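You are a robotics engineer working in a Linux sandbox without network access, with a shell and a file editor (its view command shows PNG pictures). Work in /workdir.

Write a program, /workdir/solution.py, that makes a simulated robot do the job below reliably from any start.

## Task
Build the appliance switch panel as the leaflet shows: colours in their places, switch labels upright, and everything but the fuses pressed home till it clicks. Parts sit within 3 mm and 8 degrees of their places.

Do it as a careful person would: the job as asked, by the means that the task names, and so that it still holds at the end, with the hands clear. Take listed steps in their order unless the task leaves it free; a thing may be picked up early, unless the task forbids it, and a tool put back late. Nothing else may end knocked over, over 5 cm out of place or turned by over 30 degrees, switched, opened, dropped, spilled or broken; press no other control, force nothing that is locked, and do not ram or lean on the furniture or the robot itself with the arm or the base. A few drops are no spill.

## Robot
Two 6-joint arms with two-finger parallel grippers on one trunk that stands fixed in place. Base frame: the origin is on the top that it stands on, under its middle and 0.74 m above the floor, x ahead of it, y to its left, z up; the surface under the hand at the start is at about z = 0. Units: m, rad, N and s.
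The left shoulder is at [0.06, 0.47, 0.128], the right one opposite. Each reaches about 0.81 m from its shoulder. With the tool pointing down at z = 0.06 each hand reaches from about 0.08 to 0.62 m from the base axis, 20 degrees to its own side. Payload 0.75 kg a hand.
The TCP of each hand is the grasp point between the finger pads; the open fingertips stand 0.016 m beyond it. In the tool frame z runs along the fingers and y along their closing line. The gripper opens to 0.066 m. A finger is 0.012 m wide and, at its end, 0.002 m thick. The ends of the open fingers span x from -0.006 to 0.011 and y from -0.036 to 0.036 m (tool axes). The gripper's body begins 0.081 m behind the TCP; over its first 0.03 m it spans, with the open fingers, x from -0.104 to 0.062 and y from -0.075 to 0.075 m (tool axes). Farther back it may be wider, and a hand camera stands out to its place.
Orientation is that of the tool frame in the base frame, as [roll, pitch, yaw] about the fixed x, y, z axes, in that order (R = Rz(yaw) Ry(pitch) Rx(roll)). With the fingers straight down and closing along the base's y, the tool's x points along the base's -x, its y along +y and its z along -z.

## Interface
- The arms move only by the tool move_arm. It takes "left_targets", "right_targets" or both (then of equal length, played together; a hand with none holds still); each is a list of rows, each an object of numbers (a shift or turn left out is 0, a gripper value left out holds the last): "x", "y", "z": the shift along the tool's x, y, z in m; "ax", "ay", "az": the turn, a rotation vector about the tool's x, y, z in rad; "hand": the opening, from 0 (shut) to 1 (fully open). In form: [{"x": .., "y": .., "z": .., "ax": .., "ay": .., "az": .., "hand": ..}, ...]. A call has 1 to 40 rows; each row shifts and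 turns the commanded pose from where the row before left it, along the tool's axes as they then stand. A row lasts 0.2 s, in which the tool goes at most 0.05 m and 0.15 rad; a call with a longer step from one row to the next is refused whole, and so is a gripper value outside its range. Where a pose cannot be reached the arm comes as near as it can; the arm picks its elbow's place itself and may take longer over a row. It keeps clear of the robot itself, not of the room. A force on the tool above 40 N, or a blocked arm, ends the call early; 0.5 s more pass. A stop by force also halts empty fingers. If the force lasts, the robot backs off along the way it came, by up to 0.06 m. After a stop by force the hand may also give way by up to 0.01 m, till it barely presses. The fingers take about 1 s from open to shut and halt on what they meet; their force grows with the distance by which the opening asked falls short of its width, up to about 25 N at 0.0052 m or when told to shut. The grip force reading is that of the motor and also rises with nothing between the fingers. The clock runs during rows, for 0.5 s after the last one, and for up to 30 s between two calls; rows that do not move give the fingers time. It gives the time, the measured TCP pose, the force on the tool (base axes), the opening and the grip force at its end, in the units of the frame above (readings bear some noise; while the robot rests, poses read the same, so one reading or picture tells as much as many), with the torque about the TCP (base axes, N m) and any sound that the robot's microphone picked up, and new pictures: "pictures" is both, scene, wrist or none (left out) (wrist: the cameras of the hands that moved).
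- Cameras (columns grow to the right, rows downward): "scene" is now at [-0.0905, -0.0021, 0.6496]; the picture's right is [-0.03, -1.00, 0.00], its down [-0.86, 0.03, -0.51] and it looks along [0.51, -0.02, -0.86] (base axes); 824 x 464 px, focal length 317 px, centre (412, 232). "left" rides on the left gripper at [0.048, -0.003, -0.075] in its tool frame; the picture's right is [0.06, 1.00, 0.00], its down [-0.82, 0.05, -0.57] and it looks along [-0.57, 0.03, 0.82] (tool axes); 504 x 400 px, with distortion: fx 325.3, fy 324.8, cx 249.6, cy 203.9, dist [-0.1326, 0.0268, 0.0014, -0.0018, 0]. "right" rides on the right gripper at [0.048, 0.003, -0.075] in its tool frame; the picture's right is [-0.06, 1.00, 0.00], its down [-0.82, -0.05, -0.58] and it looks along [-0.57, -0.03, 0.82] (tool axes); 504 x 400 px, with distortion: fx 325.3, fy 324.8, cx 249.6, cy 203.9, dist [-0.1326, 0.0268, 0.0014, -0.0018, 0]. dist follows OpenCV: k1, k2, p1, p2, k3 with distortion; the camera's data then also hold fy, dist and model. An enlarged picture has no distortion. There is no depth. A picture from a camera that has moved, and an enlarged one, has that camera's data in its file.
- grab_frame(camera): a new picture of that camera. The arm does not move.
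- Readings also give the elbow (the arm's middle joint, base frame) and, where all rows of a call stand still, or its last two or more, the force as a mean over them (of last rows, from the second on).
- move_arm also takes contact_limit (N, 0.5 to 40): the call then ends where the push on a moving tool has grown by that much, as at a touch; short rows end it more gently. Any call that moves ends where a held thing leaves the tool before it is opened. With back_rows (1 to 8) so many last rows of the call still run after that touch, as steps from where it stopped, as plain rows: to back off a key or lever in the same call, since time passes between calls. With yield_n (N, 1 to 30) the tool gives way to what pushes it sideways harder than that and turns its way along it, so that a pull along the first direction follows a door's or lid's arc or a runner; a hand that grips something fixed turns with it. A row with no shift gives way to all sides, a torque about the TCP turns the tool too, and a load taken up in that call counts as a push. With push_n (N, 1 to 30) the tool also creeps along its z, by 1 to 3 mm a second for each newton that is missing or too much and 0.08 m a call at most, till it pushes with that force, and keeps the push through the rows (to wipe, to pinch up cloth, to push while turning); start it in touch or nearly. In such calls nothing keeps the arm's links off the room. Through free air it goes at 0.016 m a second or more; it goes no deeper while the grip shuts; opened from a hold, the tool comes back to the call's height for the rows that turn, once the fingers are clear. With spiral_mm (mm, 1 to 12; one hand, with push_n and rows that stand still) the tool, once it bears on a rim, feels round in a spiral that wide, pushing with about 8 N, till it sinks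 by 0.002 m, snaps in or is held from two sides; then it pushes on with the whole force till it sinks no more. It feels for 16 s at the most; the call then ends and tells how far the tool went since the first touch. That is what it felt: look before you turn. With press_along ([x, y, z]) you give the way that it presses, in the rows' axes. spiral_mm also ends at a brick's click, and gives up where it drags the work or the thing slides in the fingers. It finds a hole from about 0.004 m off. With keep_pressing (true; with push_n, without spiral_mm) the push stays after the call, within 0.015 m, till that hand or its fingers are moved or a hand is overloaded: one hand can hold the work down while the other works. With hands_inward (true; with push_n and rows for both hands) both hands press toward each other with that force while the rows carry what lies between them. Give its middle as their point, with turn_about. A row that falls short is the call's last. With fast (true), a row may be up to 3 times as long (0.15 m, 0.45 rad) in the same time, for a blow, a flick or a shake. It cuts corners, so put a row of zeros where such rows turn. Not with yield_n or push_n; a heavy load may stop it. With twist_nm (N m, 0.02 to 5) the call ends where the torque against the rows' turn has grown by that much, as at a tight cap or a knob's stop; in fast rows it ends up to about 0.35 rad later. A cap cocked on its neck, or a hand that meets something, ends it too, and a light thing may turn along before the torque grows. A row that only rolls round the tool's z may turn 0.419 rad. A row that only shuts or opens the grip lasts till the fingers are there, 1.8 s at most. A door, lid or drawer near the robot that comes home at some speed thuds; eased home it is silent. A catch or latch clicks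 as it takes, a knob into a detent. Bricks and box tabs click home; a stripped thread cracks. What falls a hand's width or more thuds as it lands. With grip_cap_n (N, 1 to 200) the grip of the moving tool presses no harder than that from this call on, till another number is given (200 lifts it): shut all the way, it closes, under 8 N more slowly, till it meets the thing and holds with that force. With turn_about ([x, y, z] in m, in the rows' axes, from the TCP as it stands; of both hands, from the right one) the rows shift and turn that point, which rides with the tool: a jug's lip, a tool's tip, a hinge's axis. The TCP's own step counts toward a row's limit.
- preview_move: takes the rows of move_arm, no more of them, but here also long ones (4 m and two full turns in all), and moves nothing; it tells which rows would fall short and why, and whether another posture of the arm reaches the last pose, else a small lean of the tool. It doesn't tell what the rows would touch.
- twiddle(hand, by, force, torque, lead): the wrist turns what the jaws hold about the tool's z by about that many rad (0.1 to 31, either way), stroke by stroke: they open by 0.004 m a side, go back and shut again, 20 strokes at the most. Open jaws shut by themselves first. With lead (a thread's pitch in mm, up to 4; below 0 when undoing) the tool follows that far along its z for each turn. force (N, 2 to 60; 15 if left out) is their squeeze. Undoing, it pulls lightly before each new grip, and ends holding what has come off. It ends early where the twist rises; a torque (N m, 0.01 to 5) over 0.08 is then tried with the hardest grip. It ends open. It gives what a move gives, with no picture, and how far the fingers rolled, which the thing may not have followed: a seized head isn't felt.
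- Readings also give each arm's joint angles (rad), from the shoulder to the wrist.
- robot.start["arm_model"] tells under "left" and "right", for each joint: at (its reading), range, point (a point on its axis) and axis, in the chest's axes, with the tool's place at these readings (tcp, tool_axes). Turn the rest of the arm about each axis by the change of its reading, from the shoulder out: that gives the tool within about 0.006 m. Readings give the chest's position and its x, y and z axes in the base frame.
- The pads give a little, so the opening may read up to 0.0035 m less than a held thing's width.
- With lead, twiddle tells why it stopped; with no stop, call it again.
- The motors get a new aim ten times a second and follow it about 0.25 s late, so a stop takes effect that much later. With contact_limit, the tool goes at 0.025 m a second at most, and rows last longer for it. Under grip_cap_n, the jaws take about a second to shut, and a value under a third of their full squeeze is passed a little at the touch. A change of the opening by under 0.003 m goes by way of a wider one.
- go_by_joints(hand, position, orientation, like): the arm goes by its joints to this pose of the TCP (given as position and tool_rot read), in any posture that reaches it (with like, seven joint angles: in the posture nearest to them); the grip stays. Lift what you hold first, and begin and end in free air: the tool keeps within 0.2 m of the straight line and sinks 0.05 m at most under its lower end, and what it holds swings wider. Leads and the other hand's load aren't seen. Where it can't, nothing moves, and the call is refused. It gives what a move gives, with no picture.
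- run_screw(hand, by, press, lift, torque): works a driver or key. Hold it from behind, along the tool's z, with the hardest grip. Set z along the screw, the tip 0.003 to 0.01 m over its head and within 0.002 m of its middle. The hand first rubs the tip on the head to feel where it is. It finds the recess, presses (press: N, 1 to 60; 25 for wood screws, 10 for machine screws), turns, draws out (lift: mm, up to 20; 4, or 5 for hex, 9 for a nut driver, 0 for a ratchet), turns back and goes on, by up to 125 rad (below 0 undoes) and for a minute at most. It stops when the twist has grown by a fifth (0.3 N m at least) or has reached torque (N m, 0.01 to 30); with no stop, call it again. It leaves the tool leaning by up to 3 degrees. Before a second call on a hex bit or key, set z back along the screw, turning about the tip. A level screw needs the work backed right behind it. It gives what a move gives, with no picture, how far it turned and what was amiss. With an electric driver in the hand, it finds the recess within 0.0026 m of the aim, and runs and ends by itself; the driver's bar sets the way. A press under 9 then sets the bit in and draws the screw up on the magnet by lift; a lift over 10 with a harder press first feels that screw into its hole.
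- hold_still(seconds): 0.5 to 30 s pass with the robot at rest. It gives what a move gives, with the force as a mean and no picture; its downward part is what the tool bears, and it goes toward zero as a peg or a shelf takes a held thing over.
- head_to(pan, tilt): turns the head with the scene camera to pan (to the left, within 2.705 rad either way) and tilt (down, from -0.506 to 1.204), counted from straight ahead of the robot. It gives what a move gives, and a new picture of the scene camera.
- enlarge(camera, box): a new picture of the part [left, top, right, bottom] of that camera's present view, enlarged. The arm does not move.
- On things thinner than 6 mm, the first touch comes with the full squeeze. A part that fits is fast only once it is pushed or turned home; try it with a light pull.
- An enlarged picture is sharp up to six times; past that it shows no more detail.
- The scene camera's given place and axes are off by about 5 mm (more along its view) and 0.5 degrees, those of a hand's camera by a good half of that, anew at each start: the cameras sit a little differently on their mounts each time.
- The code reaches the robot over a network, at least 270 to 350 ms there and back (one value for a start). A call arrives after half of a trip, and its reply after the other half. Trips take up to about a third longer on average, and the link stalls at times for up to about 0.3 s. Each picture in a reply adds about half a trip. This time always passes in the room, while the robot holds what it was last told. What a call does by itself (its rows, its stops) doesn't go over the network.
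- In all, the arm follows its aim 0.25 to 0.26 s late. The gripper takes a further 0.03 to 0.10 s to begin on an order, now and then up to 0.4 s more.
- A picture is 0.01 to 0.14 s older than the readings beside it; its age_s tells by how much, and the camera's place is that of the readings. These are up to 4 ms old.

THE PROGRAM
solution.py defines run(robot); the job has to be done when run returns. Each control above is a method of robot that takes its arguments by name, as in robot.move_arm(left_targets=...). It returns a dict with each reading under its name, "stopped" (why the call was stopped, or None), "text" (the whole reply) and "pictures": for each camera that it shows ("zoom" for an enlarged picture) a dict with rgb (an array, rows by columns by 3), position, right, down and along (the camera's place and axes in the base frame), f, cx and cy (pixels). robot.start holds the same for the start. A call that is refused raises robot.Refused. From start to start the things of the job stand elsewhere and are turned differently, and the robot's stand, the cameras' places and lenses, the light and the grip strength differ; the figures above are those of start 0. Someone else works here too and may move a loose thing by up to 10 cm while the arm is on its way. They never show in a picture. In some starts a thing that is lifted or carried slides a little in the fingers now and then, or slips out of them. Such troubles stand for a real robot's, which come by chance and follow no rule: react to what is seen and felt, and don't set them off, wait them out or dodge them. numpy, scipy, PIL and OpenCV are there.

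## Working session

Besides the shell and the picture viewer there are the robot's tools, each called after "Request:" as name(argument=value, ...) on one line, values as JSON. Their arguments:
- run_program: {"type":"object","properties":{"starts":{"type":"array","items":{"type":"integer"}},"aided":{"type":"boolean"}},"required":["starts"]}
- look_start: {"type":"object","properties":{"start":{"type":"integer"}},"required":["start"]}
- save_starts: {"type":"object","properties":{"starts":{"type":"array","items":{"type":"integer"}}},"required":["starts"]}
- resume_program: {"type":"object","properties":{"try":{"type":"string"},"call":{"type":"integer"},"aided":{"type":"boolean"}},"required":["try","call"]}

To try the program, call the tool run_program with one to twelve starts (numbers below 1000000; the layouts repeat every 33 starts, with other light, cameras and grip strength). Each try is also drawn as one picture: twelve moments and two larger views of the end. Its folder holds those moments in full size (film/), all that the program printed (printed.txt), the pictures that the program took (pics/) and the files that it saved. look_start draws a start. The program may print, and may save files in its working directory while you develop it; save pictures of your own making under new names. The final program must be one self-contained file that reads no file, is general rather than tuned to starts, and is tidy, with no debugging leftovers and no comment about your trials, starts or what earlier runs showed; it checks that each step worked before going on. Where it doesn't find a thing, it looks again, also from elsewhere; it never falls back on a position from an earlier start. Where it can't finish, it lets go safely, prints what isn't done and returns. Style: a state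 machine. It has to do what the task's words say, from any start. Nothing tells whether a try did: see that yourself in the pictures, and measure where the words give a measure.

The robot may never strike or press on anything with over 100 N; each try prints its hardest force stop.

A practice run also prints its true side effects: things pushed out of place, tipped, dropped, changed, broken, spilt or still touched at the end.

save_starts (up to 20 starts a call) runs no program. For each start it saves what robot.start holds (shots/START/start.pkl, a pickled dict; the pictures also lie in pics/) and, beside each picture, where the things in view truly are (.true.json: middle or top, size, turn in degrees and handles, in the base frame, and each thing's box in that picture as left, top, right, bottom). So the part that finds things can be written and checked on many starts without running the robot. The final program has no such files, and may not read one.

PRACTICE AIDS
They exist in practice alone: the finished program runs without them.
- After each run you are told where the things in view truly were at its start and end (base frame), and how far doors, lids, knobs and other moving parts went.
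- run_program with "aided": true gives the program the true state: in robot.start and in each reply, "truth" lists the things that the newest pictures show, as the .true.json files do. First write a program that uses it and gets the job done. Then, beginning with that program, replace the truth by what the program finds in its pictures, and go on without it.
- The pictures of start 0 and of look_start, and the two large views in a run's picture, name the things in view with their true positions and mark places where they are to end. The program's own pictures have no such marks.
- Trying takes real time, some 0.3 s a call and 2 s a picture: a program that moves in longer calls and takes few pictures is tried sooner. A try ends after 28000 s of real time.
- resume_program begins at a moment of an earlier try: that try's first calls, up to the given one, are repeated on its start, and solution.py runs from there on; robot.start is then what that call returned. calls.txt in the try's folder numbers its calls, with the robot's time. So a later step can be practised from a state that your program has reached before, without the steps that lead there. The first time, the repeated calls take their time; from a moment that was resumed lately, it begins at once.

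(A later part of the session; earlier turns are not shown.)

```bash
cd /workdir && awk '/^\[98\]/,/^\[140\]/' runs/011_start10/log.txt | cut -c1-160; echo ......; awk '/^\[191\]/,/^\[243\]/' runs/011_start10/log.txt | cut -c1-160
```

```text
[98] survey > plan 18 parts, missing [], clutter [[666.0, -645.0], [723.0, 556.0]] 
[98] plan > approach == orange switch -> orange switch for place 1 | left tilt 15 yaw -79>-90 open 47 cost 0.4 at [307. 266.  -0.] 
[100]   fit switch orange 0.83 [ 0.82 -1.78  0.09 -0.27  0.05  0.85]
[101]   fit switch orange 0.79 [ 0.01  0.04 -0.09 -0.42 -0.11  0.03]
[101] approach > grasp  
[106]   held True 0.74 [-0.03  0.18 -0.92 -0.33 -0.43 -0.31]
[106] grasp > align opening 30.8 
[107]   rel 0.72 0.88 [-3.89  0.1  43.33  0.08 -0.18 -0.09] F [-1.  3.  1.]
[108]   rel 0.74 0.88 [ 0.3  -1.06 34.72 -0.16 -0.02 -0.14] F [ 1. -1.  2.]
[109]   rel 0.76 0.86 [-0.69 -0.01 25.18  0.24  0.93 -0.37] F [  3. -10.   0.]
[110]   rel 0.76 0.86 [ 0.71 -0.01 24.46  0.28  0.18 -0.15] F [  4. -10.   1.]
[110] align > insert  
[111]   rel 0.75 0.87 [-0.86 -1.5  19.89 -0.2   0.2   0.06] F [ 3. -9.  1.]
[111] insert > align  
[112]   rel 0.74 0.88 [-1.01 -1.19 33.54 -0.13 -0.07 -0.05] F [ 1. -2. -3.]
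[113]   rel 0.74 0.87 [-0.3  -0.6  28.21 -0.12 -0.03 -0.13] F [  4. -10.   1.]
[114]   rel 0.76 0.86 [-0.27 -0.2  24.11 -0.09 -0.05  0.03] F [  4. -10.   1.]
[114] align > insert  
[115]   rel 0.71 0.87 [-0.13 -1.3  18.87 -1.39  0.09 -0.07] F [ 1. -3.  2.]
[116]   held True 0.71 [ 1.47  0.43 -0.41 -0.66  1.98  0.03]
[116]   rel 0.71 0.87 [ 0.26  0.27 13.27  1.55 -0.85 -0.11] F [-1.  4. -0.]
[116] insert > align  
[117]   held True 0.73 [-0.97 -0.27  0.51  0.44 -1.05 -0.09]
[117]   rel 0.73 0.89 [-0.5  -1.23 36.3  -1.02  0.58 -0.02] F [ 3. -8.  2.]
[118]   rel 0.74 0.86 [-0.18  1.09 25.7   0.28  0.35 -0.1 ] F [-3.  9. -2.]
[119]   rel 0.74 0.87 [ 0.73 -0.08 29.87  0.07 -0.11 -0.15] F [-1.  2. -2.]
[119] align > insert  
[120]   held True 0.71 [ 1.    0.34 -0.6  -0.6   1.02 -0.  ]
[120]   rel 0.71 0.87 [ 0.22  0.29 16.18  0.71 -0.66  0.09] F [  4. -11.   1.]
[121]   rel 0.68 0.86 [-0.25 -0.51  9.12  0.03 -0.09  0.06] F [ 3. -6. -0.]
[122]    !! heard: snap, pop
[122]   rel 0.67 0.84 [-0.02 -0.31  0.02 -0.06  0.1   0.06] F [ 1. -4. 12.]
[122] insert > release  
[123] release > press  
[125]   bear [ 0.04 -0.11  0.03] give 1.96 F [-2.  8.  6.]
[126]   bear [-0.1 -0.  -0.1] give 1.94 F [-1.  4. 11.]
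[127]   bear [ 0.04 -0.01 -0.08] give 1.93 F [-2.  7. 14.]
[128]   bear [-0.  -0.1 -0.1] give 1.91 F [-2.  6. 17.]
[129]   bear [0.04 0.03 0.02] give 1.90 F [-2.  7. 17.]
[130]   bear [-0.09  0.02 -0.09] give 1.89 F [-2.  6. 20.]
[131]   bear [ 0.1 -0.1 -0.1] give 1.87 F [ 0.  2. 28.]
[134] press > inspect  
[139] inspect > press share 0.81 [-0.1  -0.18 -0.2   0.66  0.03  0.34] 
[141]   bear [ 0.08 -0.05 -0.3 ] give 1.95 F [ 1. -1. 10.]
[142]   bear [-0.09  0.15 -0.1 ] give 1.93 F [-3.  4.  7.]
[143]   bear [ 0.07 -0.08 -0.05] give 1.92 F [-2.  2. 12.]
[144]   bear [ 0.2  0.2 -0.2] give 1.91 F [-1.  4. 15.]
[145]   bear [ 0.04 -0.01 -0.08] give 1.89 F [ 2. -5. 22.]
[146]   bear [-0.05 -0.01 -0.03] give 1.88 F [ 2. -6. 25.]
[147]   bear [0. 0. 0.] give 1.86 F [-2.  2. 21.]
[150] press > inspect  
[155] inspect > press share 0.83 [-0.19  0.01 -0.12  0.72  0.25  0.1 ] 
[157]   bear [-0.62  1.34 -3.08] give 2.00 F [ 3. -9.  1.]
[158]   bear [-0.09  1.23 -0.58] give 1.99 F [-1. -1. -0.]
[159]   bear [ 0.14  1.3  -0.07] give 1.98 F [-2.  6. -2.]
[160]   bear [ 0.23 -0.23  0.02] give 1.96 F [-1.  6. -1.]
[161]   bear [ 0.24  0.01 -0.17] give 1.95 F [-1.  3.  1.]
[162]   bear [-0.  -0.  -0.2] give 1.94 F [-1.  3.  4.]
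[163]   bear [-0.  -0.  -0.1] give 1.92 F [-1.  2.  8.]
[166] press > inspect  
[171] inspect > press share 0.84 [0.01 0.22 0.11 1.04 0.17 0.32] 
[173]   bear [ 0.06 -0.12 -0.17] give 1.95 F [-4. 10.  4.]
[174]   bear [ 0.12 -0.16 -0.09] give 1.94 F [-3.  7.  8.]
[175]   bear [-0.04 -0.09 -0.13] give 1.92 F [-3.  9. 11.]
[176]   bear [-0.  -0.  -0.1] give 1.91 F [-0.  2. 19.]
[177]   bear [-0.   -0.1   0.01] give 1.90 F [ 0. -1. 23.]
[178]   bear [-0.04  0.01 -0.12] give 1.88 F [ 0. -1. 24.]
[179]   bear [0. 0. 0.] give 1.87 F [ 2. -2. 30.]
[182] press > inspect  
[184] inspect > audit share 0.80 [-0.26 -0.8  -0.31 -0.07  0.34  0.04] 
[184] audit > survey  
[191] survey > plan 17 parts, missing [], clutter [[666.0, -644.0], [722.0, 556.0]] 
[191] plan > approach == blue switch -> blue switch for place 2 | left tilt 26 yaw -16>-90 open 47 cost 1.0 at [137. 262.  -0.] 
[193]   fit switch blue 0.76 [ 0.31 -3.02  1.51 -0.51  0.02  0.29]
[194]   fit switch blue 0.74 [ 0.66 -0.37 -0.32 -0.49  0.14 -0.52]
[194] approach > grasp  
[199]   held True 0.70 [ 0.91  0.07 -2.74 -0.11 -0.28 -0.03]
[199] grasp > align opening 30.8 
[201]   rel 0.71 0.87 [ 2.24  1.2  48.72 -0.13  0.26  0.06] F [ 4. -9.  2.]
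[202]   rel 0.73 0.85 [ 0.51 -0.02 31.88  0.41 -0.12  0.26] F [ 1. -1.  2.]
[203]   rel 0.76 0.85 [-0.4   1.37 23.66  1.23  0.1   0.33] F [ 3. -8.  0.]
[204]   held True 0.73 [ 1.02  0.24 -0.76 -0.45  1.99  0.01]
[204]   rel 0.73 0.85 [-0.52  1.54 24.79  1.91 -0.43  0.16] F [ 3. -9. -0.]
[205]   rel 0.68 0.86 [-1.2  -0.57 24.77 -0.   -0.07 -0.04] F [  3. -10.   0.]
[206]   rel 0.74 0.84 [-1.18  0.22 23.77 -0.44  0.28 -0.25] F [ 3. -9. -0.]
[207]   rel 0.69 0.85 [ 0.18  2.85 24.17  0.72 -0.   -0.02] F [-3.  8. -1.]
[207] align > insert  
[208]   rel 0.70 0.84 [-0.2  -0.05 20.06  0.04 -0.01  0.04] F [-0.  1.  5.]
[208] insert > align  
[209]    !! heard: snap
[209]   rel 0.69 0.89 [-0.87  1.5  31.29  0.13  0.29  0.27] F [ 0. -2. -2.]
[210]   rel 0.70 0.90 [ 1.45 -3.35 35.27 -1.01 -0.18  0.15] F [-3.  6. -1.]
[211]   held True 0.73 [-1.18 -0.12  0.81  0.24 -2.1  -0.14]
[211]   rel 0.73 0.88 [ 1.26 -3.37 26.61 -2.6  -0.14 -0.09] F [ 0. -1.  2.]
[212]   rel 0.74 0.88 [ 0.21  1.82 24.47  0.    0.15 -0.05] F [-2.  8. -1.]
[213]   rel 0.73 0.89 [ 0.4  -0.36 24.99 -0.01  0.2  -0.01] F [-3.  8. -2.]
[213] align > insert  
[214]   rel 0.72 0.86 [ 0.55 -0.85 19.95  0.29 -0.36 -0.05] F [ 4. -8.  0.]
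[214] insert > align  
[215]   rel 0.72 0.88 [-1.24 -2.33 32.96 -0.62  0.01 -0.17] F [ 1. -4. -2.]
[216]   rel 0.72 0.89 [-0.43  1.94 26.85  0.57  0.37 -0.11] F [-3.  8. -2.]
[217]   rel 0.74 0.88 [ 1.76 -1.46 27.37 -0.46 -0.35 -0.05] F [ 2. -9.  0.]
[218]   rel 0.72 0.87 [-0.28  1.29 22.54  0.76  0.61 -0.24] F [-1.  1.  1.]
[219]   rel 0.72 0.88 [ 2.29 -1.35 25.28 -0.56 -0.08  0.34] F [ 3. -7.  0.]
[220]   held True 0.74 [ 1.22  0.19 -0.7  -0.31  2.27  0.14]
[220]   rel 0.74 0.87 [ 2.11  2.36 25.37  2.42 -0.78  0.05] F [-1.  5. -0.]
[220] align > insert  
[221]   held True 0.72 [-0.75 -0.12  0.55  0.2  -1.54 -0.14]
[221]   rel 0.72 0.85 [-0.54 -1.75 20.66 -1.64  0.47 -0.01] F [ 3. -6.  1.]
[221] insert > align  
[222]   rel 0.75 0.89 [-1.83 -1.53 31.76 -1.12  0.35  0.02] F [-3.  8. -2.]
[223]   rel 0.72 0.89 [-2.44 -0.68 28.95  0.13  0.17  0.12] F [-2.  6. -1.]
[224]   rel 0.73 0.89 [-1.88 -0.83 26.28 -0.21 -0.1   0.09] F [ 3. -9. -0.]
[225]   rel 0.71 0.88 [-1.29  1.87 23.44  0.62  0.24 -0.49] F [-2.  7. -1.]
[226]   rel 0.75 0.88 [ 0.08  0.96 23.53  0.58 -0.03  0.03] F [ 4. -7. -0.]
[227]   rel 0.73 0.89 [-0.86 -0.58 24.76 -0.3   0.18  0.09] F [ 3. -6.  0.]
[227] align > insert  
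[228]   rel 0.72 0.84 [-0.42 -0.07 17.74 -0.06 -0.13 -0.43] F [ 0. -1.  2.]
[229]   held True 0.57 [-0.3   0.12  0.48 -0.27 -0.15 -0.42]
[229]   rel 0.57 0.84 [-0.26 -0.63  4.95 -0.11 -0.16  0.38] F [ 2. -3.  2.]
[230]    !! heard: snap, pop
[230]   held True 0.53 [-0.27 -0.01 -0.29  0.11 -1.2   0.46]
[230]   rel 0.53 0.81 [-0.06 -1.28 -0.21 -1.64  0.13 -0.18] F [-0. -2.  1.]
[230] insert > release  
[231] release > press  
[233]   bear [ 0.38 -0.79 -0.08] give 2.22 F [-2.  5.  3.]
[234]   bear [ 0.07  0.04 -0.3 ] give 2.20 F [-4.  9.  7.]
[235]   bear [-0.28 -0.01 -0.08] give 2.18 F [-2.  6. 10.]
[236]   bear [ 0.02  0.05 -0.11] give 2.17 F [-2.  8. 15.]
[237]   bear [-0.03 -0.15 -0.19] give 2.15 F [-0.  3. 22.]
[238]   bear [ 0.01 -0.02  0.05] give 2.13 F [ 0.  0. 20.]
[239]   bear [ 0.1  0.1 -0.1] give 2.11 F [-0.  3. 22.]
[242] press > inspect  
[247] inspect > press share 0.80 [-0.04 -2.13 -0.96 -1.75  0.12 -0.03] 
[249]   bear [-0.13  0.42 -1.3 ] give 2.25 F [ 4. -8.  1.]
[250]   bear [ 1.07  1.7  -1.32] give 2.24 F [ 1. -3.  0.]
[251]   bear [-0.3   0.44 -0.89] give 2.22 F [ 1. -3.  2.]
[252]   bear [-0.15  0.63 -0.62] give 2.20 F [ 2. -2.  3.]
[253]   bear [-0.59  1.39 -0.14] give 2.19 F [-2.  4.  1.]
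[254]   bear [ 0.12 -0.11 -0.29] give 2.17 F [ 2. -0.  8.]
[255]   bear [ 0.04  0.08 -0.06] give 2.15 F [-0.  3. 12.]
[258] press > inspect  
[263] inspect > press share 0.78 [-0.27 -1.17 -0.15 -1.47  0.29 -0.16] 
[265]   bear [-0.1   0.24 -1.84] give 2.21 F [-0.  1.  4.]
[266]   bear [ 0.15  0.03 -0.27] give 2.19 F [-2.  7.  9.]
[267]   bear [-0.01 -0.15 -0.26] give 2.17 F [-1.  4. 17.]
[268]   bear [-0.04  0.13  0.01] give 2.16 F [-0.  0. 14.]
[269]   bear [ 0.08 -0.19 -0.11] give 2.14 F [ 0.  0. 21.]
[270]   bear [-0.05 -0.04 -0.02] give 2.12 F [ 1. -2. 24.]
[271]   bear [ 0.   -0.   -0.09] give 2.10 F [-2.  5. 20.]
[274] press > inspect  
[279] inspect > press share 0.77 [-0.05 -1.04 -0.26 -1.26  0.03 -0.12] 
[281]   bear [-0.47  0.27 -4.24] give 2.24 F [-4.  8. -1.]
[282]   bear [ 0.33 -0.43  0.21] give 2.22 F [0. 0. 6.]
[283]   bear [ 0.03 -0.04 -0.22] give 2.20 F [-2.  5.  8.]
[284]   bear [-0.04 -0.04 -0.1 ] give 2.19 F [ 1. -1. 16.]
[285]   bear [-0.  -0.  -0.1] give 2.17 F [-2.  5. 14.]
[286]   bear [ 0.1  0.  -0.1] give 2.15 F [ 0. -0. 19.]
[287]   bear [0.01 0.01 0.05] give 2.13 F [-2.  2. 20.]
[290] press > inspect  
[292] inspect > audit share 0.81 [ 0.16 -2.03 -0.8  -1.7   0.03  0.02] 
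[292] audit > survey  
[299] survey > plan 16 parts, missing [], clutter [[667.0, -648.0], [723.0, 556.0]] 
[299] plan > approach == green switch -> green switch for place 3 | left tilt 29 yaw -148>-90 open 47 cost 1.7 at [270. 326.  -1.] 
[302]   fit switch green 0.81 [-0.74 -1.81  1.27 -0.03  0.29  0.16]
[303]   fit switch green 0.78 [ 0.25  0.08 -0.29  0.07 -0.23  0.41]
[303] approach > grasp  
[306]   held True 0.77 [-1.86  0.29  1.05 -0.18 -1.4  -0.21]
[306] grasp > align opening 30.9 
[308]   rel 0.77 0.89 [-3.04  2.82 43.73  0.49  0.85 -0.08] F [-0.  1.  1.]
[309]   rel 0.76 0.89 [-0.98  0.51 26.75  0.9   0.22 -0.08] F [ 0. -0.  1.]
[310]   rel 0.77 0.88 [ 0.06 -0.49 27.23 -0.25 -0.01 -0.21] F [  4. -10.  -0.]
[311]   held True 0.73 [ 1.31  0.3  -1.21 -0.62  2.01  0.14]
[311]   rel 0.73 0.85 [ 1.69  2.26 21.42  2.01 -0.76  0.47] F [ 0. -1.  0.]
[312]   held True 0.80 [-1.43 -0.28  1.15  0.53 -2.23 -0.12]
[312]   rel 0.80 0.88 [-0.04 -3.83 29.22 -2.91  0.24 -0.07] F [ 3. -9.  0.]
[313]   rel 0.78 0.87 [ 0.03 -0.27 25.02  0.47  0.02 -0.09] F [-4.  9. -1.]
[313] align > insert  
[314]   rel 0.74 0.83 [ 0.15  0.03 18.47  0.26 -0.21  0.16] F [ 2. -6. -0.]
[315]   held True 0.65 [-0.49 -0.05  0.14  0.07 -1.73  0.09]
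[315]   rel 0.65 0.86 [-0.32 -0.64  8.54 -2.16  0.1  -0.01] F [  3. -11.   0.]
[316]   held True 0.55 [ 0.85 -0.06 -0.42 -0.06  1.97 -0.42]
[316]   rel 0.55 0.82 [0.06 0.67 4.56 1.5  0.44 0.58] F [-4.  8. -2.]
[316] insert > align  
[317]   held True 0.80 [-0.89  0.18  0.69 -0.07 -0.94  0.34]
[317]   rel 0.80 0.88 [-0.36 -1.33 32.27 -0.92  0.04 -0.16] F [-0. -0. -2.]
[318]   rel 0.81 0.87 [ 0.54 -1.04 30.29 -0.42  0.14  0.23] F [-3.  8. -1.]
[319]   rel 0.73 0.86 [ 1.16  0.84 20.71  0.97 -0.11  0.06] F [ 0. -1.  2.]
[320]   rel 0.78 0.88 [-0.76  1.66 25.77  0.66 -0.15  0.18] F [ 4. -7. -1.]
[321]   held True 0.78 [ 0.72  0.07 -0.69 -0.22  1.18  0.01]
[321]   rel 0.78 0.87 [-1.84  1.08 25.34  1.06 -0.21  0.13] F [  4. -10.   0.]
[322]   rel 0.74 0.86 [ 0.75 -1.25 24.96 -0.02 -0.06  0.09] F [  4. -10.   1.]
[322] align > insert  
[323]   rel 0.73 0.86 [ 1.19 -1.   21.46 -0.69 -0.14 -0.04] F [ 1. -7. -0.]
[323] insert > align  
[324]   held True 0.79 [-1.45 -0.21  1.15  0.48 -2.34 -0.04]
[324]   rel 0.79 0.88 [ 1.13 -2.34 35.16 -2.58  0.41 -0.29] F [-4.  8. -2.]
[325]   rel 0.79 0.88 [ 1.55  0.51 31.15 -0.37  0.16 -0.1 ] F [-0.  3.  0.]
[326]   rel 0.72 0.84 [ 1.65  1.2  21.4   1.43 -0.38  0.02] F [-3. 10. -2.]
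[327]    !! heard: snap
[327]   rel 0.74 0.87 [-1.07  1.   21.45  0.36 -0.03 -0.27] F [  4. -11.   0.]
[328]   rel 0.78 0.88 [ 2.43 -2.05 34.3  -1.4  -0.03  0.2 ] F [-1.  2. -3.]
[329]   rel 0.78 0.88 [ 3.58  0.19 30.48 -0.66 -0.46  0.31] F [-0.  4. -0.]
[329] align > insert  
[330]   held True 0.73 [ 1.45  0.06 -1.38 -0.29  2.13  0.06]
[330]   rel 0.73 0.86 [ 2.22  0.15 21.73  1.73 -0.61  0.11] F [-3.  9.  5.]
[330] insert > align  
[331]   held True 0.77 [-1.41 -0.41  0.94  0.68 -2.43 -0.12]
[331]   rel 0.77 0.88 [-1.94 -2.51 28.98 -2.2   0.67 -0.36] F [  3. -10.   0.]
[332]   rel 0.73 0.87 [-1.46  1.44 22.27  1.33  0.1   0.05] F [-3.  9. -2.]
[333]   rel 0.78 0.88 [-1.06 -0.86 25.43 -0.29 -0.01 -0.31] F [  4. -11.   0.]
[334]   rel 0.79 0.88 [ 0.87 -1.34 31.2  -1.11 -0.35 -0.01] F [  4. -12.   1.]
[335]   rel 0.77 0.89 [-1.09  0.72 27.65  0.23  0.13  0.09] F [-3.  8. -2.]
[335] align > insert  
[336]   rel 0.73 0.85 [-0.45  0.12 13.47  0.67 -0.06  0.26] F [ 2. -2.  2.]
[337]   rel 0.70 0.86 [-0.24 -0.58 13.04  0.06 -0.08  0.23] F [ 2. -6.  2.]
[337] insert > align  
[338]   rel 0.80 0.89 [-1.26 -1.8  31.23 -0.92  0.23  0.4 ] F [-0.  0. -3.]
[339]   held True 0.78 [ 1.29  0.24 -1.16 -0.51  1.95  0.13]
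[339]   rel 0.78 0.87 [ 0.74  2.14 25.88  2.21 -0.6   0.4 ] F [-4. 10. -2.]
[340]   rel 0.75 0.87 [-1.23  0.39 25.78  0.1  -0.25  0.08] F [  4. -11.  -0.]
[341]   rel 0.76 0.87 [ 0.18  0.79 26.27  0.02 -0.24  0.1 ] F [ 3. -8.  0.]
[341] align > insert  
[342]   rel 0.73 0.87 [ 0.43  0.52 18.4   0.25  0.34  0.19] F [-1.  3.  3.]
[343]   rel 0.71 0.85 [ 0.15 -0.24 13.46 -1.34  0.65  0.18] F [ 2. -5. -0.]
[343] insert > align  
[344]   held True 0.80 [-0.81 -0.1   0.75  0.31 -0.86  0.05]
[344]   rel 0.80 0.89 [ 1.16 -1.18 29.68 -0.7   0.66  0.03] F [-2.  6. -1.]
[345]   rel 0.77 0.87 [ 0.57  0.22 27.12  0.52  0.41  0.11] F [-4. 10. -2.]
[346]   held True 0.77 [ 1.    0.27 -0.89 -0.49  1.59  0.2 ]
[346]   rel 0.77 0.86 [ 0.93  0.78 24.61  1.7  -0.52 -0.01] F [  5. -10.  -0.]
[347]   held True 0.79 [-1.05 -0.27  0.9   0.49 -1.63 -0.19]
[347]   rel 0.79 0.88 [-0.48 -2.48 25.91 -1.73  0.32  0.06] F [  4. -10.   0.]
[348]   held True 0.79 [ 1.14  0.29 -1.   -0.51  1.78  0.21]
[348]   rel 0.79 0.87 [-0.39  0.33 24.12  1.71 -0.36 -0.15] F [-3. 10. -1.]
[349]   held True 0.80 [-1.14 -0.23  1.05  0.44 -1.71 -0.18]
[349]   rel 0.80 0.88 [-1.08 -2.36 25.97 -1.58  0.47  0.1 ] F [  4. -10.   0.]
[349] align > insert  
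[350]   rel 0.74 0.85 [ 0.09 -0.38 18.84  0.13  0.26 -0.14] F [0. 0. 1.]
[351]   rel 0.73 0.84 [ 0.21 -0.91 17.24  0.22 -0.   -0.12] F [ 2. -5.  3.]
[351] insert > align  
[352]   rel 0.78 0.88 [ 2.08  0.4  33.51 -0.85  0.01  0.09] F [ 0.  1. -2.]
[353]   rel 0.77 0.87 [ 1.52  0.57 27.09  0.61  0.02  0.06] F [-4. 10. -0.]
[354]   rel 0.74 0.85 [ 0.85  0.67 22.08  0.76  0.1   0.24] F [  4. -10.   0.]
[354] align > insert  
[355]   rel 0.76 0.85 [ 0.22 -0.17 19.72 -0.46 -0.01 -0.11] F [  4. -12.   1.]
[355] insert > align  
[356]   rel 0.80 0.88 [-0.89 -1.21 31.12 -1.12 -0.09 -0.02] F [-4.  8. -1.]
< truncated lines 249-1164 >
....83 F [-2. -0.  8.]
[659] press > inspect  
[661] inspect > audit share 0.79 [-0.1   0.21  0.47  0.69  0.05  0.02] 
[661] audit > survey  
[668] survey > plan 11 parts, missing [('barrel', 'green')], clutter [[665.0, -644.0], [168.0, 98.0], [722.0, 556.0]] 
[668] plan > approach == blue barrel -> blue barrel for place 2 | right tilt 10 yaw 14>60 open 36 cost 0.1 at [440. -34.  -3.] 
[671]   fit barrel blue 0.78 [-4.37  0.56  1.98 -0.    0.14  2.86]
[672]   fit barrel blue 0.76 [ 0.03 -0.19 -0.16  0.11  0.03  1.04]
[672] approach > grasp  
[677]   held True 0.72 [ 1.03  0.05  0.91 -0.07  0.08  0.01]
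[677] grasp > align opening 20.4 
[678]   rel 0.70 0.79 [ 1.42 -0.6  48.32  0.35  0.21 -0.16] F [1. 1. 2.]
[679]   rel 0.63 0.78 [-1.08 -0.2  32.23 -0.03 -0.16  0.07] F [1. 1. 2.]
[680]   rel 0.67 0.81 [-1.   -0.31 26.86 -0.52  0.03 -0.02] F [0. 1. 2.]
[681]   rel 0.66 0.82 [ 0.9  -0.2  24.97 -0.07 -0.23  0.09] F [1. 1. 2.]
[682]   rel 0.66 0.81 [ 0.54 -0.37 24.41  0.02 -0.12  0.19] F [1. 1. 2.]
[682] align > insert  
[683]   rel 0.65 0.78 [ 0.35  0.55 18.69  0.73 -0.34 -0.18] F [ 1. -0.  2.]
[684]   rel 0.60 0.76 [-0.08  0.32  8.17 -0.97  0.42 -0.21] F [-1. -1.  2.]
[685]   held True 0.58 [ 0.1   0.06 -0.01 -0.18  0.16  0.03]
[685]   rel 0.58 0.75 [ 0.13  0.52  5.88 -0.    0.35  0.03] F [-0. -1.  5.]
[685] insert > align  
[686]   rel 0.67 0.82 [-0.38 -1.06 28.47 -0.2   0.35 -0.15] F [-1. -1. -3.]
[687]   rel 0.66 0.80 [-0.1   0.87 29.77  0.19  0.02 -0.14] F [ 4.  4. -0.]
[688]   rel 0.66 0.81 [-0.68  0.18 24.61 -0.09 -0.03  0.24] F [1. 0. 2.]
[688] align > insert  
[689]   held True 0.60 [-1.54  0.06  0.84 -0.74  0.53  0.13]
[689]   rel 0.60 0.78 [ 1.12  1.22 16.52 -0.1   1.04 -0.1 ] F [-0.  0.  2.]
[690]   held True 0.56 [ 0.31 -0.16  1.34  0.11 -0.62 -0.02]
[690]   rel 0.56 0.76 [ 1.11  0.94  8.43  0.42 -0.35 -0.03] F [ 3.  5. -1.]
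[691]   held True 0.57 [-0.6   0.03  0.64  0.07 -0.5  -0.01]
[691]   rel 0.57 0.77 [ 1.33  1.65  3.63  0.64 -0.62 -0.08] F [2. 1. 3.]
[691] insert > release  
[692] release > press  
[694]    !! heard: snap
[694]   bear [ 0.42  0.3  -0.89] give 1.06 F [-2. -3.  4.]
[697] press > inspect  
[699] inspect > audit share 0.73 [-0.1  -0.41  0.7  -0.01  0.29 -0.09] 
[699] audit > survey  
[706] survey > plan 10 parts, missing [('barrel', 'green')], clutter [[665.0, -644.0], [168.0, 98.0], [723.0, 556.0]] 
[706] plan > search  
[708]   fit cap black 0.90 [ 0.89  1.17 -0.41  0.01 -0.02  0.06]
[711]   fit switch cover white 0.92 [-0.12 -0.21  0.94 -0.    0.03 -0.  ]
[711]   fit cap black 0.81 [ 0.52  2.46 -0.08  0.    0.   -0.01]
[711]   fit fuse brown 0.84 [ 0.5  -0.74 -0.08  0.02  0.01 -0.33]
[711]   fit fuse brown 0.75 [ 0.37  0.35 -0.09 -0.   -0.04 -0.46]
[712]   fit cap black 0.93 [-1.69 -1.92  0.02  0.03  0.   -0.83]
[712]   fit fuse brown 0.59 [-1.48 -0.03 -0.09 -0.07  0.03  0.38]
[712]   fit fuse brown 0.82 [-1.11 -0.72 -0.07  0.02  0.   -0.13]
[712]   fit barrel green 0.28 [  5.5  -15.27  -0.14  -0.    -0.01  -0.11]
[712]   fit barrel green 0.28 [  5.5  -15.27  -0.14  -0.    -0.01  -0.11]
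[713]   fit barrel green 0.22 [-6.51 -7.22 -0.08  0.01  0.01 -0.05]
[713]   fit barrel green 0.22 [-6.51 -7.22 -0.08  0.01  0.01 -0.05]
[715]   fit fuse brown 0.76 [ 0.73 -1.7   0.13  0.02 -0.03 -0.42]
[715]   fit barrel green 0.38 [-9.04  9.38  0.1   0.01 -0.01 -0.19]
[715]   fit barrel green 0.38 [-9.04  9.38  0.1   0.01 -0.01 -0.19]
[718]   fit fuse cover white 0.85 [ 0.81 -3.17  0.53 -0.04 -0.07  0.09]
[718]   fit fuse brown 0.82 [ 1.9  -7.06 -0.11 -0.02 -0.07  0.68]
[719]   fit fuse cover white 0.77 [ 1.4   2.21  0.7   0.07 -0.12  0.25]
[719]   fit cap black 0.92 [ 4.5  -2.59 -0.41  0.   -0.01  0.15]
[719]   fit fuse red 0.79 [ 2.39 -3.94 -0.03  0.   -0.02 -0.03]
[719]   fit fuse black 0.73 [ 1.1   2.5  -0.04  0.01  0.01  0.02]
[720]   fit cap black 0.89 [-1.37 -1.38 -0.02 -0.01  0.02 -0.04]
[720]   fit fuse red 0.82 [-0.5   2.96 -0.04 -0.02 -0.05  0.4 ]
[720]   fit fuse None 0.79 [ 3.47 -1.01 -0.01 -0.01  0.01  0.05]
[721]   fit cap black 0.87 [-0.28 -0.85 -0.18  0.   -0.02 -7.09]
[721]   fit cap black 0.85 [ 0.11 -1.8  -0.05 -0.01 -0.01 -1.16]
[721]   fit fuse brown 0.00 [ 5.51 -8.    0.    0.   -0.01 -0.16]
[723]   fit fuse cover white 0.88 [ 1.06 -3.63  0.07  0.09 -0.05  0.16]
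[723]   fit cap black 0.72 [ 0.22 -9.76 -0.17  0.01  0.01  0.37]
[723]   fit fuse red 0.48 [-0.    0.65  0.07  0.    0.01  0.1 ]
[723]   fit fuse black 0.86 [-1.15  4.75  0.09 -0.   -0.02 -0.01]
[723]   fit barrel green 0.41 [ 2.66  1.2   0.02 -0.02  0.   -1.62]
[723]   fit fuse black 0.86 [ -0.18 -83.35   0.11  -0.    -0.01   0.03]
[723]   fit barrel green 0.41 [ 2.66  1.2   0.02 -0.02  0.   -1.62]
[723]   fit fuse black 0.86 [ -0.18 -83.35   0.11  -0.    -0.01   0.03]
[725]   fit fuse brown 0.00 [-28.82   4.2    0.01  -0.01   0.01   0.1 ]
[725]   fit fuse brown 0.00 [-28.82   4.2    0.01  -0.01   0.01   0.1 ]
[728]   fit fuse cover white 0.93 [-1.6   5.24  1.61 -0.07 -0.02 -0.06]
[728]   fit cap black 0.91 [-3.62 11.16 -0.09  0.01 -0.01 -0.31]
[729]   fit fuse cover white 0.82 [0.14 1.51 1.08 0.02 0.03 0.1 ]
[729]   fit cap black 0.92 [ 0.68  1.33 -0.2   0.01 -0.01 -3.24]
[729]   fit fuse None 0.00 [  1.8  -24.02  -0.     0.     0.     0.  ]
[729]   fit fuse None 0.00 [  1.8  -24.02  -0.     0.     0.     0.  ]
[730]   fit cap black 0.88 [-0.63 -0.08  0.35  0.02 -0.02  1.36]
[730]   fit cap black 0.90 [-0.06 -0.44 -0.35  0.03 -0.01  0.05]
[731]   fit cap black 0.89 [-0.53  0.47 -0.2   0.04 -0.02 -0.57]
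[731]   fit fuse black 0.00 [-17.83  34.22  -0.15   0.    -0.    -0.02]
[731]   fit fuse black 0.00 [-17.83  34.22  -0.15   0.    -0.    -0.02]
[733]   fit cap black 0.79 [-1.01 -7.88 -0.21  0.01  0.    0.71]
[733]   fit cap black 0.93 [-0.18 -7.11 -0.29  0.   -0.    0.07]
[735]   fit fuse None 0.00 [45.37  5.85  0.01 -0.   -0.    0.  ]
[735]   fit fuse None 0.00 [45.37  5.85  0.01 -0.   -0.    0.  ]
[736]   fit fuse black 0.19 [-35.    -7.37   0.     0.01   0.     0.01]
[736]   fit fuse black 0.19 [-35.    -7.37   0.     0.01   0.     0.01]
[738]   fit cap black 0.89 [ 1.2   8.48 -0.02  0.02 -0.04  2.23]
[739]   fit cap black 0.92 [ 0.51 -0.34 -0.37 -0.   -0.04 -1.35]
[740]   fit cap black 0.90 [-0.09  8.21 -0.17 -0.   -0.06  2.5 ]
[741]   fit fuse black 0.35 [26.42 18.61  0.02 -0.   -0.    0.02]
[741]   fit fuse black 0.35 [26.42 18.61  0.02 -0.   -0.    0.02]
[745]   fit fuse brown 0.00 [-5.97  1.06  0.   -0.   -0.    0.01]
[745]   fit fuse brown 0.00 [23.64  9.03 -0.02 -0.   -0.    0.16]
[745]   fit fuse brown 0.00 [-5.97  1.06  0.   -0.   -0.    0.01]
[745]   fit fuse brown 0.00 [23.64  9.03 -0.02 -0.   -0.    0.16]
[746]   fit fuse brown 0.00 [20.48 13.42 -0.01 -0.03 -0.03 -0.29]
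[746]   fit fuse brown 0.00 [ 25.85 -20.62   0.     0.01   0.     0.  ]
[746]   fit fuse brown 0.00 [20.48 13.42 -0.01 -0.03 -0.03 -0.29]
[746]   fit fuse brown 0.00 [ 25.85 -20.62   0.     0.01   0.     0.  ]
[749]   fit fuse black 0.14 [ 7.01  3.45  0.01 -0.    0.    0.08]
[749]   fit fuse black 0.14 [ 7.01  3.45  0.01 -0.    0.    0.08]
[750]   fit fuse black 0.48 [ 34.7  -15.57   0.03  -0.02  -0.02  -0.19]
[750]   fit fuse black 0.48 [ 34.7  -15.57   0.03  -0.02  -0.02  -0.19]
[751]   fit fuse black 0.56 [86.15 26.55 -0.02 -0.02 -0.01 -0.02]
[751]   fit fuse black 0.56 [86.15 26.55 -0.02 -0.02 -0.01 -0.02]
[753]   fit fuse black 0.51 [28.84  2.81  0.03 -0.04  0.06 -0.05]
[753]   fit fuse black 0.51 [28.84  2.81  0.03 -0.04  0.06 -0.05]
[755]   fit fuse black 0.15 [43.88  8.55  0.02 -0.   -0.    0.01]
[755]   fit fuse black 0.15 [43.88  8.55  0.02 -0.   -0.    0.01]
[756]   fit fuse brown 0.01 [ 16.95 -19.38   0.     0.01   0.     0.  ]
[756]   fit fuse brown 0.00 [ 1.48 11.94 -0.05  0.01  0.02 -0.75]
[756]   fit fuse brown 0.01 [ 16.95 -19.38   0.     0.01   0.     0.  ]
[756]   fit fuse brown 0.00 [ 1.48 11.94 -0.05  0.01  0.02 -0.75]
[756] search > plan 9 parts, missing [('barrel', 'green'), ('fuse', 'red')], clutter [[665.0, -644.0], [168.0, 98.0], [723.0, 556.0]] (9s)
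[756] plan > search  
[758]   fit fuse brown 0.00 [-33.63   1.48  -0.02   0.     0.    -0.  ]
[758]   fit fuse brown 0.00 [-33.63   1.48  -0.02   0.     0.    -0.  ]
[759]   fit cap black 0.92 [ 1.71 -1.15 -0.18 -0.   -0.02 -0.01]
[762]   fit switch cover white 0.96 [ 0.17  0.09  0.16 -0.01 -0.   -0.02]
[762]   fit cap black 0.84 [ 0.27  0.14 -0.02  0.01 -0.    0.05]
[762]   fit fuse brown 0.80 [ 1.64  0.01 -0.09  0.03  0.02 -0.43]
[762]   fit fuse brown 0.74 [ 0.56  2.28 -0.13  0.   -0.02 -0.4 ]
[763]   fit cap black 0.93 [-1.46 -2.04  0.04  0.01  0.01 -1.71]
[763]   fit fuse brown 0.68 [-1.1  -0.29 -0.13 -0.04  0.01 -2.54]
[763]   fit fuse brown 0.79 [-1.05 -0.61 -0.07  0.03  0.03  0.19]
[763]   fit barrel green 0.28 [  5.03 -15.12  -0.13   0.01   0.    -0.25]
[763]   fit fuse black 0.25 [-18.94 -23.34  -0.     0.    -0.    -0.03]
[763]   fit fuse brown 0.00 [13.65  1.24 -0.09  0.01  0.01 -0.25]
[763]   fit fuse black 0.00 [ 16.06 -16.73   0.01   0.    -0.01  -0.18]
[763]   fit barrel green 0.28 [  5.03 -15.12  -0.13   0.01   0.    -0.25]
[763]   fit fuse black 0.25 [-18.94 -23.34  -0.     0.    -0.    -0.03]
[763]   fit fuse brown 0.00 [13.65  1.24 -0.09  0.01  0.01 -0.25]
[763]   fit fuse black 0.00 [ 16.06 -16.73   0.01   0.    -0.01  -0.18]
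[764]   fit fuse None 0.62 [-0.6  -0.69 -0.01  0.    0.    0.73]
[764]   fit barrel green 0.23 [-7.43 -6.25 -0.1   0.   -0.01  0.03]
[764]   fit fuse brown 0.00 [ 8.88  2.68  0.    0.01  0.02 -0.04]
[764]   fit barrel green 0.23 [-7.43 -6.25 -0.1   0.   -0.01  0.03]
[764]   fit fuse brown 0.00 [ 8.88  2.68  0.    0.01  0.02 -0.04]
[766]   fit fuse brown 0.61 [ 1.1  -2.33  0.02  0.   -0.05 -0.68]
[766]   fit barrel green 0.38 [-9.15  9.31 -0.01  0.    0.01 -0.11]
[766]   fit barrel green 0.38 [-9.15  9.31 -0.01  0.    0.01 -0.11]
[769]   fit fuse cover white 0.89 [-1.14 -3.01 -0.3   0.04  0.06 -0.24]
[769]   fit fuse brown 0.83 [-0.11 -7.7  -0.07 -0.   -0.04 -0.31]
[770]   fit fuse cover white 0.77 [ 1.65  1.78 -0.11  0.02 -0.01  0.37]
[770]   fit cap black 0.94 [ 3.49 -2.65 -0.26  0.01 -0.01  0.3 ]
[770]   fit fuse black 0.70 [ 1.07  2.59 -0.04 -0.01  0.03  0.07]
[770]   fit fuse red 0.77 [-7.34 -2.69 -0.08 -0.01 -0.03  0.03]
[771]   fit cap black 0.90 [-1.46 -1.22 -0.02 -0.01  0.02 -0.07]
[771]   fit fuse None 0.84 [ 2.8  -0.6  -0.01  0.01 -0.   -0.14]
[771]   fit fuse red 0.81 [-0.18  3.29 -0.03 -0.01 -0.05  0.33]
[772]   fit cap black 0.88 [ 0.   -0.79 -0.11 -0.   -0.01 -4.84]
[772]   fit cap black 0.87 [ 0.14 -1.43 -0.06 -0.01 -0.   -1.53]
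[772]   fit fuse brown 0.00 [ 3.03 -4.08 -0.01  0.02 -0.03 -0.39]
[774]   fit fuse cover white 0.88 [-1.23  7.95 -0.69  0.21  0.05  0.1 ]
[774]   fit cap black 0.72 [-2.9  -5.8  -0.15  0.01  0.    0.21]
[774]   fit fuse black 0.87 [-2.84 10.26  0.05 -0.   -0.01  0.02]
[774]   fit fuse red 0.43 [-1.56  2.5   0.13  0.   -0.    0.11]
[774]   fit barrel green 0.39 [ 4.13  0.21 -0.16  0.    0.02  0.26]
[774]   fit fuse None 0.00 [ 44.62 -37.45   0.08   0.     0.     0.  ]
[774]   fit fuse black 0.87 [ -3.57 -66.46   0.06  -0.    -0.01   0.05]
[774]   fit fuse black 0.51 [ -1.67 -69.15  -0.08   0.    -0.01  -0.05]
[774]   fit barrel green 0.39 [ 4.13  0.21 -0.16  0.    0.02  0.26]
[774]   fit fuse None 0.00 [ 44.62 -37.45   0.08   0.     0.     0.  ]
[774]   fit fuse black 0.87 [ -3.57 -66.46   0.06  -0.    -0.01   0.05]
[774]   fit fuse black 0.51 [ -1.67 -69.15  -0.08   0.    -0.01  -0.05]
[776]   fit fuse brown 0.00 [-9.04  4.54  0.    0.    0.   -0.25]
[776]   fit fuse brown 0.00 [-9.04  4.54  0.    0.    0.   -0.25]
[779]   fit fuse cover white 0.95 [ 2.18 -6.66  0.32 -0.11 -0.01 -0.03]
[779]   fit cap black 0.91 [-0.64  7.85 -0.04  0.02 -0.01 -0.27]
[780]   fit fuse cover white 0.81 [0.24 1.97 0.63 0.01 0.02 0.17]
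[780]   fit cap black 0.90 [ 0.49  1.09 -0.36  0.02  0.    0.13]
[780]   fit fuse None 0.00 [  3.96 -23.09  -0.     0.     0.     0.  ]
[780]   fit fuse None 0.00 [  3.96 -23.09  -0.     0.     0.     0.  ]
[781]   fit cap black 0.86 [-0.62 -0.29  0.43  0.02 -0.02  1.68]
[781]   fit cap black 0.89 [-0.63  0.02 -0.2   0.03 -0.01 -0.  ]
[782]   fit cap black 0.89 [-0.38 -0.3   0.01  0.02 -0.   -0.65]
[782]   fit fuse brown 0.00 [-21.7   19.37   0.01   0.     0.     0.02]
[782]   fit fuse brown 0.00 [-21.7   19.37   0.01   0.     0.     0.02]
[784]   fit cap black 0.84 [  0.3  -12.88  -0.06  -0.    -0.    -0.24]
[784]   fit cap black 0.94 [ 0.44 -9.15 -0.2   0.    0.    0.05]
[786]   fit fuse brown 0.00 [53.56  4.43 -0.   -0.   -0.    0.13]
[786]   fit fuse None 0.00 [-16.08  11.42   0.    -0.    -0.    -0.02]
[786]   fit fuse brown 0.00 [53.56  4.43 -0.   -0.   -0.    0.13]
[786]   fit fuse None 0.00 [-16.08  11.42   0.    -0.    -0.    -0.02]
[787]   fit fuse black 0.23 [-36.8   -7.88   0.02   0.01   0.    -0.02]
[787]   fit fuse black 0.23 [-36.8   -7.88   0.02   0.01   0.    -0.02]
[789]   fit cap black 0.90 [-0.58 13.89  0.13  0.01 -0.02  1.81]
[790]   fit cap black 0.93 [ 0.04 -1.33 -0.06  0.   -0.02 -0.27]
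[791]   fit cap black 0.91 [-0.89 10.9  -0.32  0.01 -0.05  0.05]
[792]   fit fuse None 0.00 [-69.12 -12.57   0.01  -0.    -0.     0.02]
[792]   fit fuse None 0.00 [-69.12 -12.57   0.01  -0.    -0.     0.02]
[796]   fit fuse brown 0.00 [-5.51  1.56  0.03 -0.   -0.   -0.27]
[796]   fit fuse brown 0.00 [22.85  7.44 -0.03  0.01 -0.   -0.25]
[796]   fit fuse None 0.00 [10.14 24.79 -0.    0.    0.    0.  ]
[796]   fit fuse brown 0.00 [-5.51  1.56  0.03 -0.   -0.   -0.27]
[796]   fit fuse brown 0.00 [22.85  7.44 -0.03  0.01 -0.   -0.25]
[796]   fit fuse None 0.00 [10.14 24.79 -0.    0.    0.    0.  ]
[797]   fit fuse brown 0.00 [33.7  30.86 -0.01  0.06  0.05 -0.13]
[797]   fit fuse brown 0.00 [ 22.75 -21.31  -0.     0.01   0.     0.01]
[797]   fit fuse brown 0.00 [33.7  30.86 -0.01  0.06  0.05 -0.13]
[797]   fit fuse brown 0.00 [ 22.75 -21.31  -0.     0.01   0.     0.01]
[800]   fit fuse black 0.12 [-1.58 -5.08 -0.01 -0.    0.01 -0.04]
[800]   fit fuse black 0.12 [-1.58 -5.08 -0.01 -0.    0.01 -0.04]
[801]   fit fuse brown 0.41 [27.51 -9.32 -0.03 -0.01 -0.01 -0.03]
[801]   fit fuse brown 0.41 [27.51 -9.32 -0.03 -0.01 -0.01 -0.03]
[802]   fit fuse black 0.54 [85.88 29.4  -0.06 -0.01 -0.   -0.03]
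[802]   fit fuse black 0.54 [85.88 29.4  -0.06 -0.01 -0.   -0.03]
[804]   fit fuse black 0.68 [36.27 -4.53 -0.09  0.01 -0.01  0.35]
[804]   fit fuse black 0.68 [36.27 -4.53 -0.09  0.01 -0.01  0.35]
[806]   fit fuse black 0.16 [42.11  8.64 -0.01  0.   -0.    0.06]
[806]   fit fuse black 0.16 [42.11  8.64 -0.01  0.   -0.    0.06]
[807]   fit fuse brown 0.00 [ 20.96 -19.13   0.01   0.01   0.     0.  ]
[807]   fit fuse brown 0.00 [ 2.34 13.49 -0.06  0.03  0.04 -1.46]
[807]   fit fuse brown 0.00 [ 20.96 -19.13   0.01   0.01   0.     0.  ]
[807]   fit fuse brown 0.00 [ 2.34 13.49 -0.06  0.03  0.04 -1.46]
[807] search > plan 10 parts, missing [('barrel', 'green'), ('fuse', 'red')], clutter [[665.0, -644.0], [168.0, 98.0], [723.0, 556.0]] (10s)
[807] plan > finish  
[808] finish > None  
```

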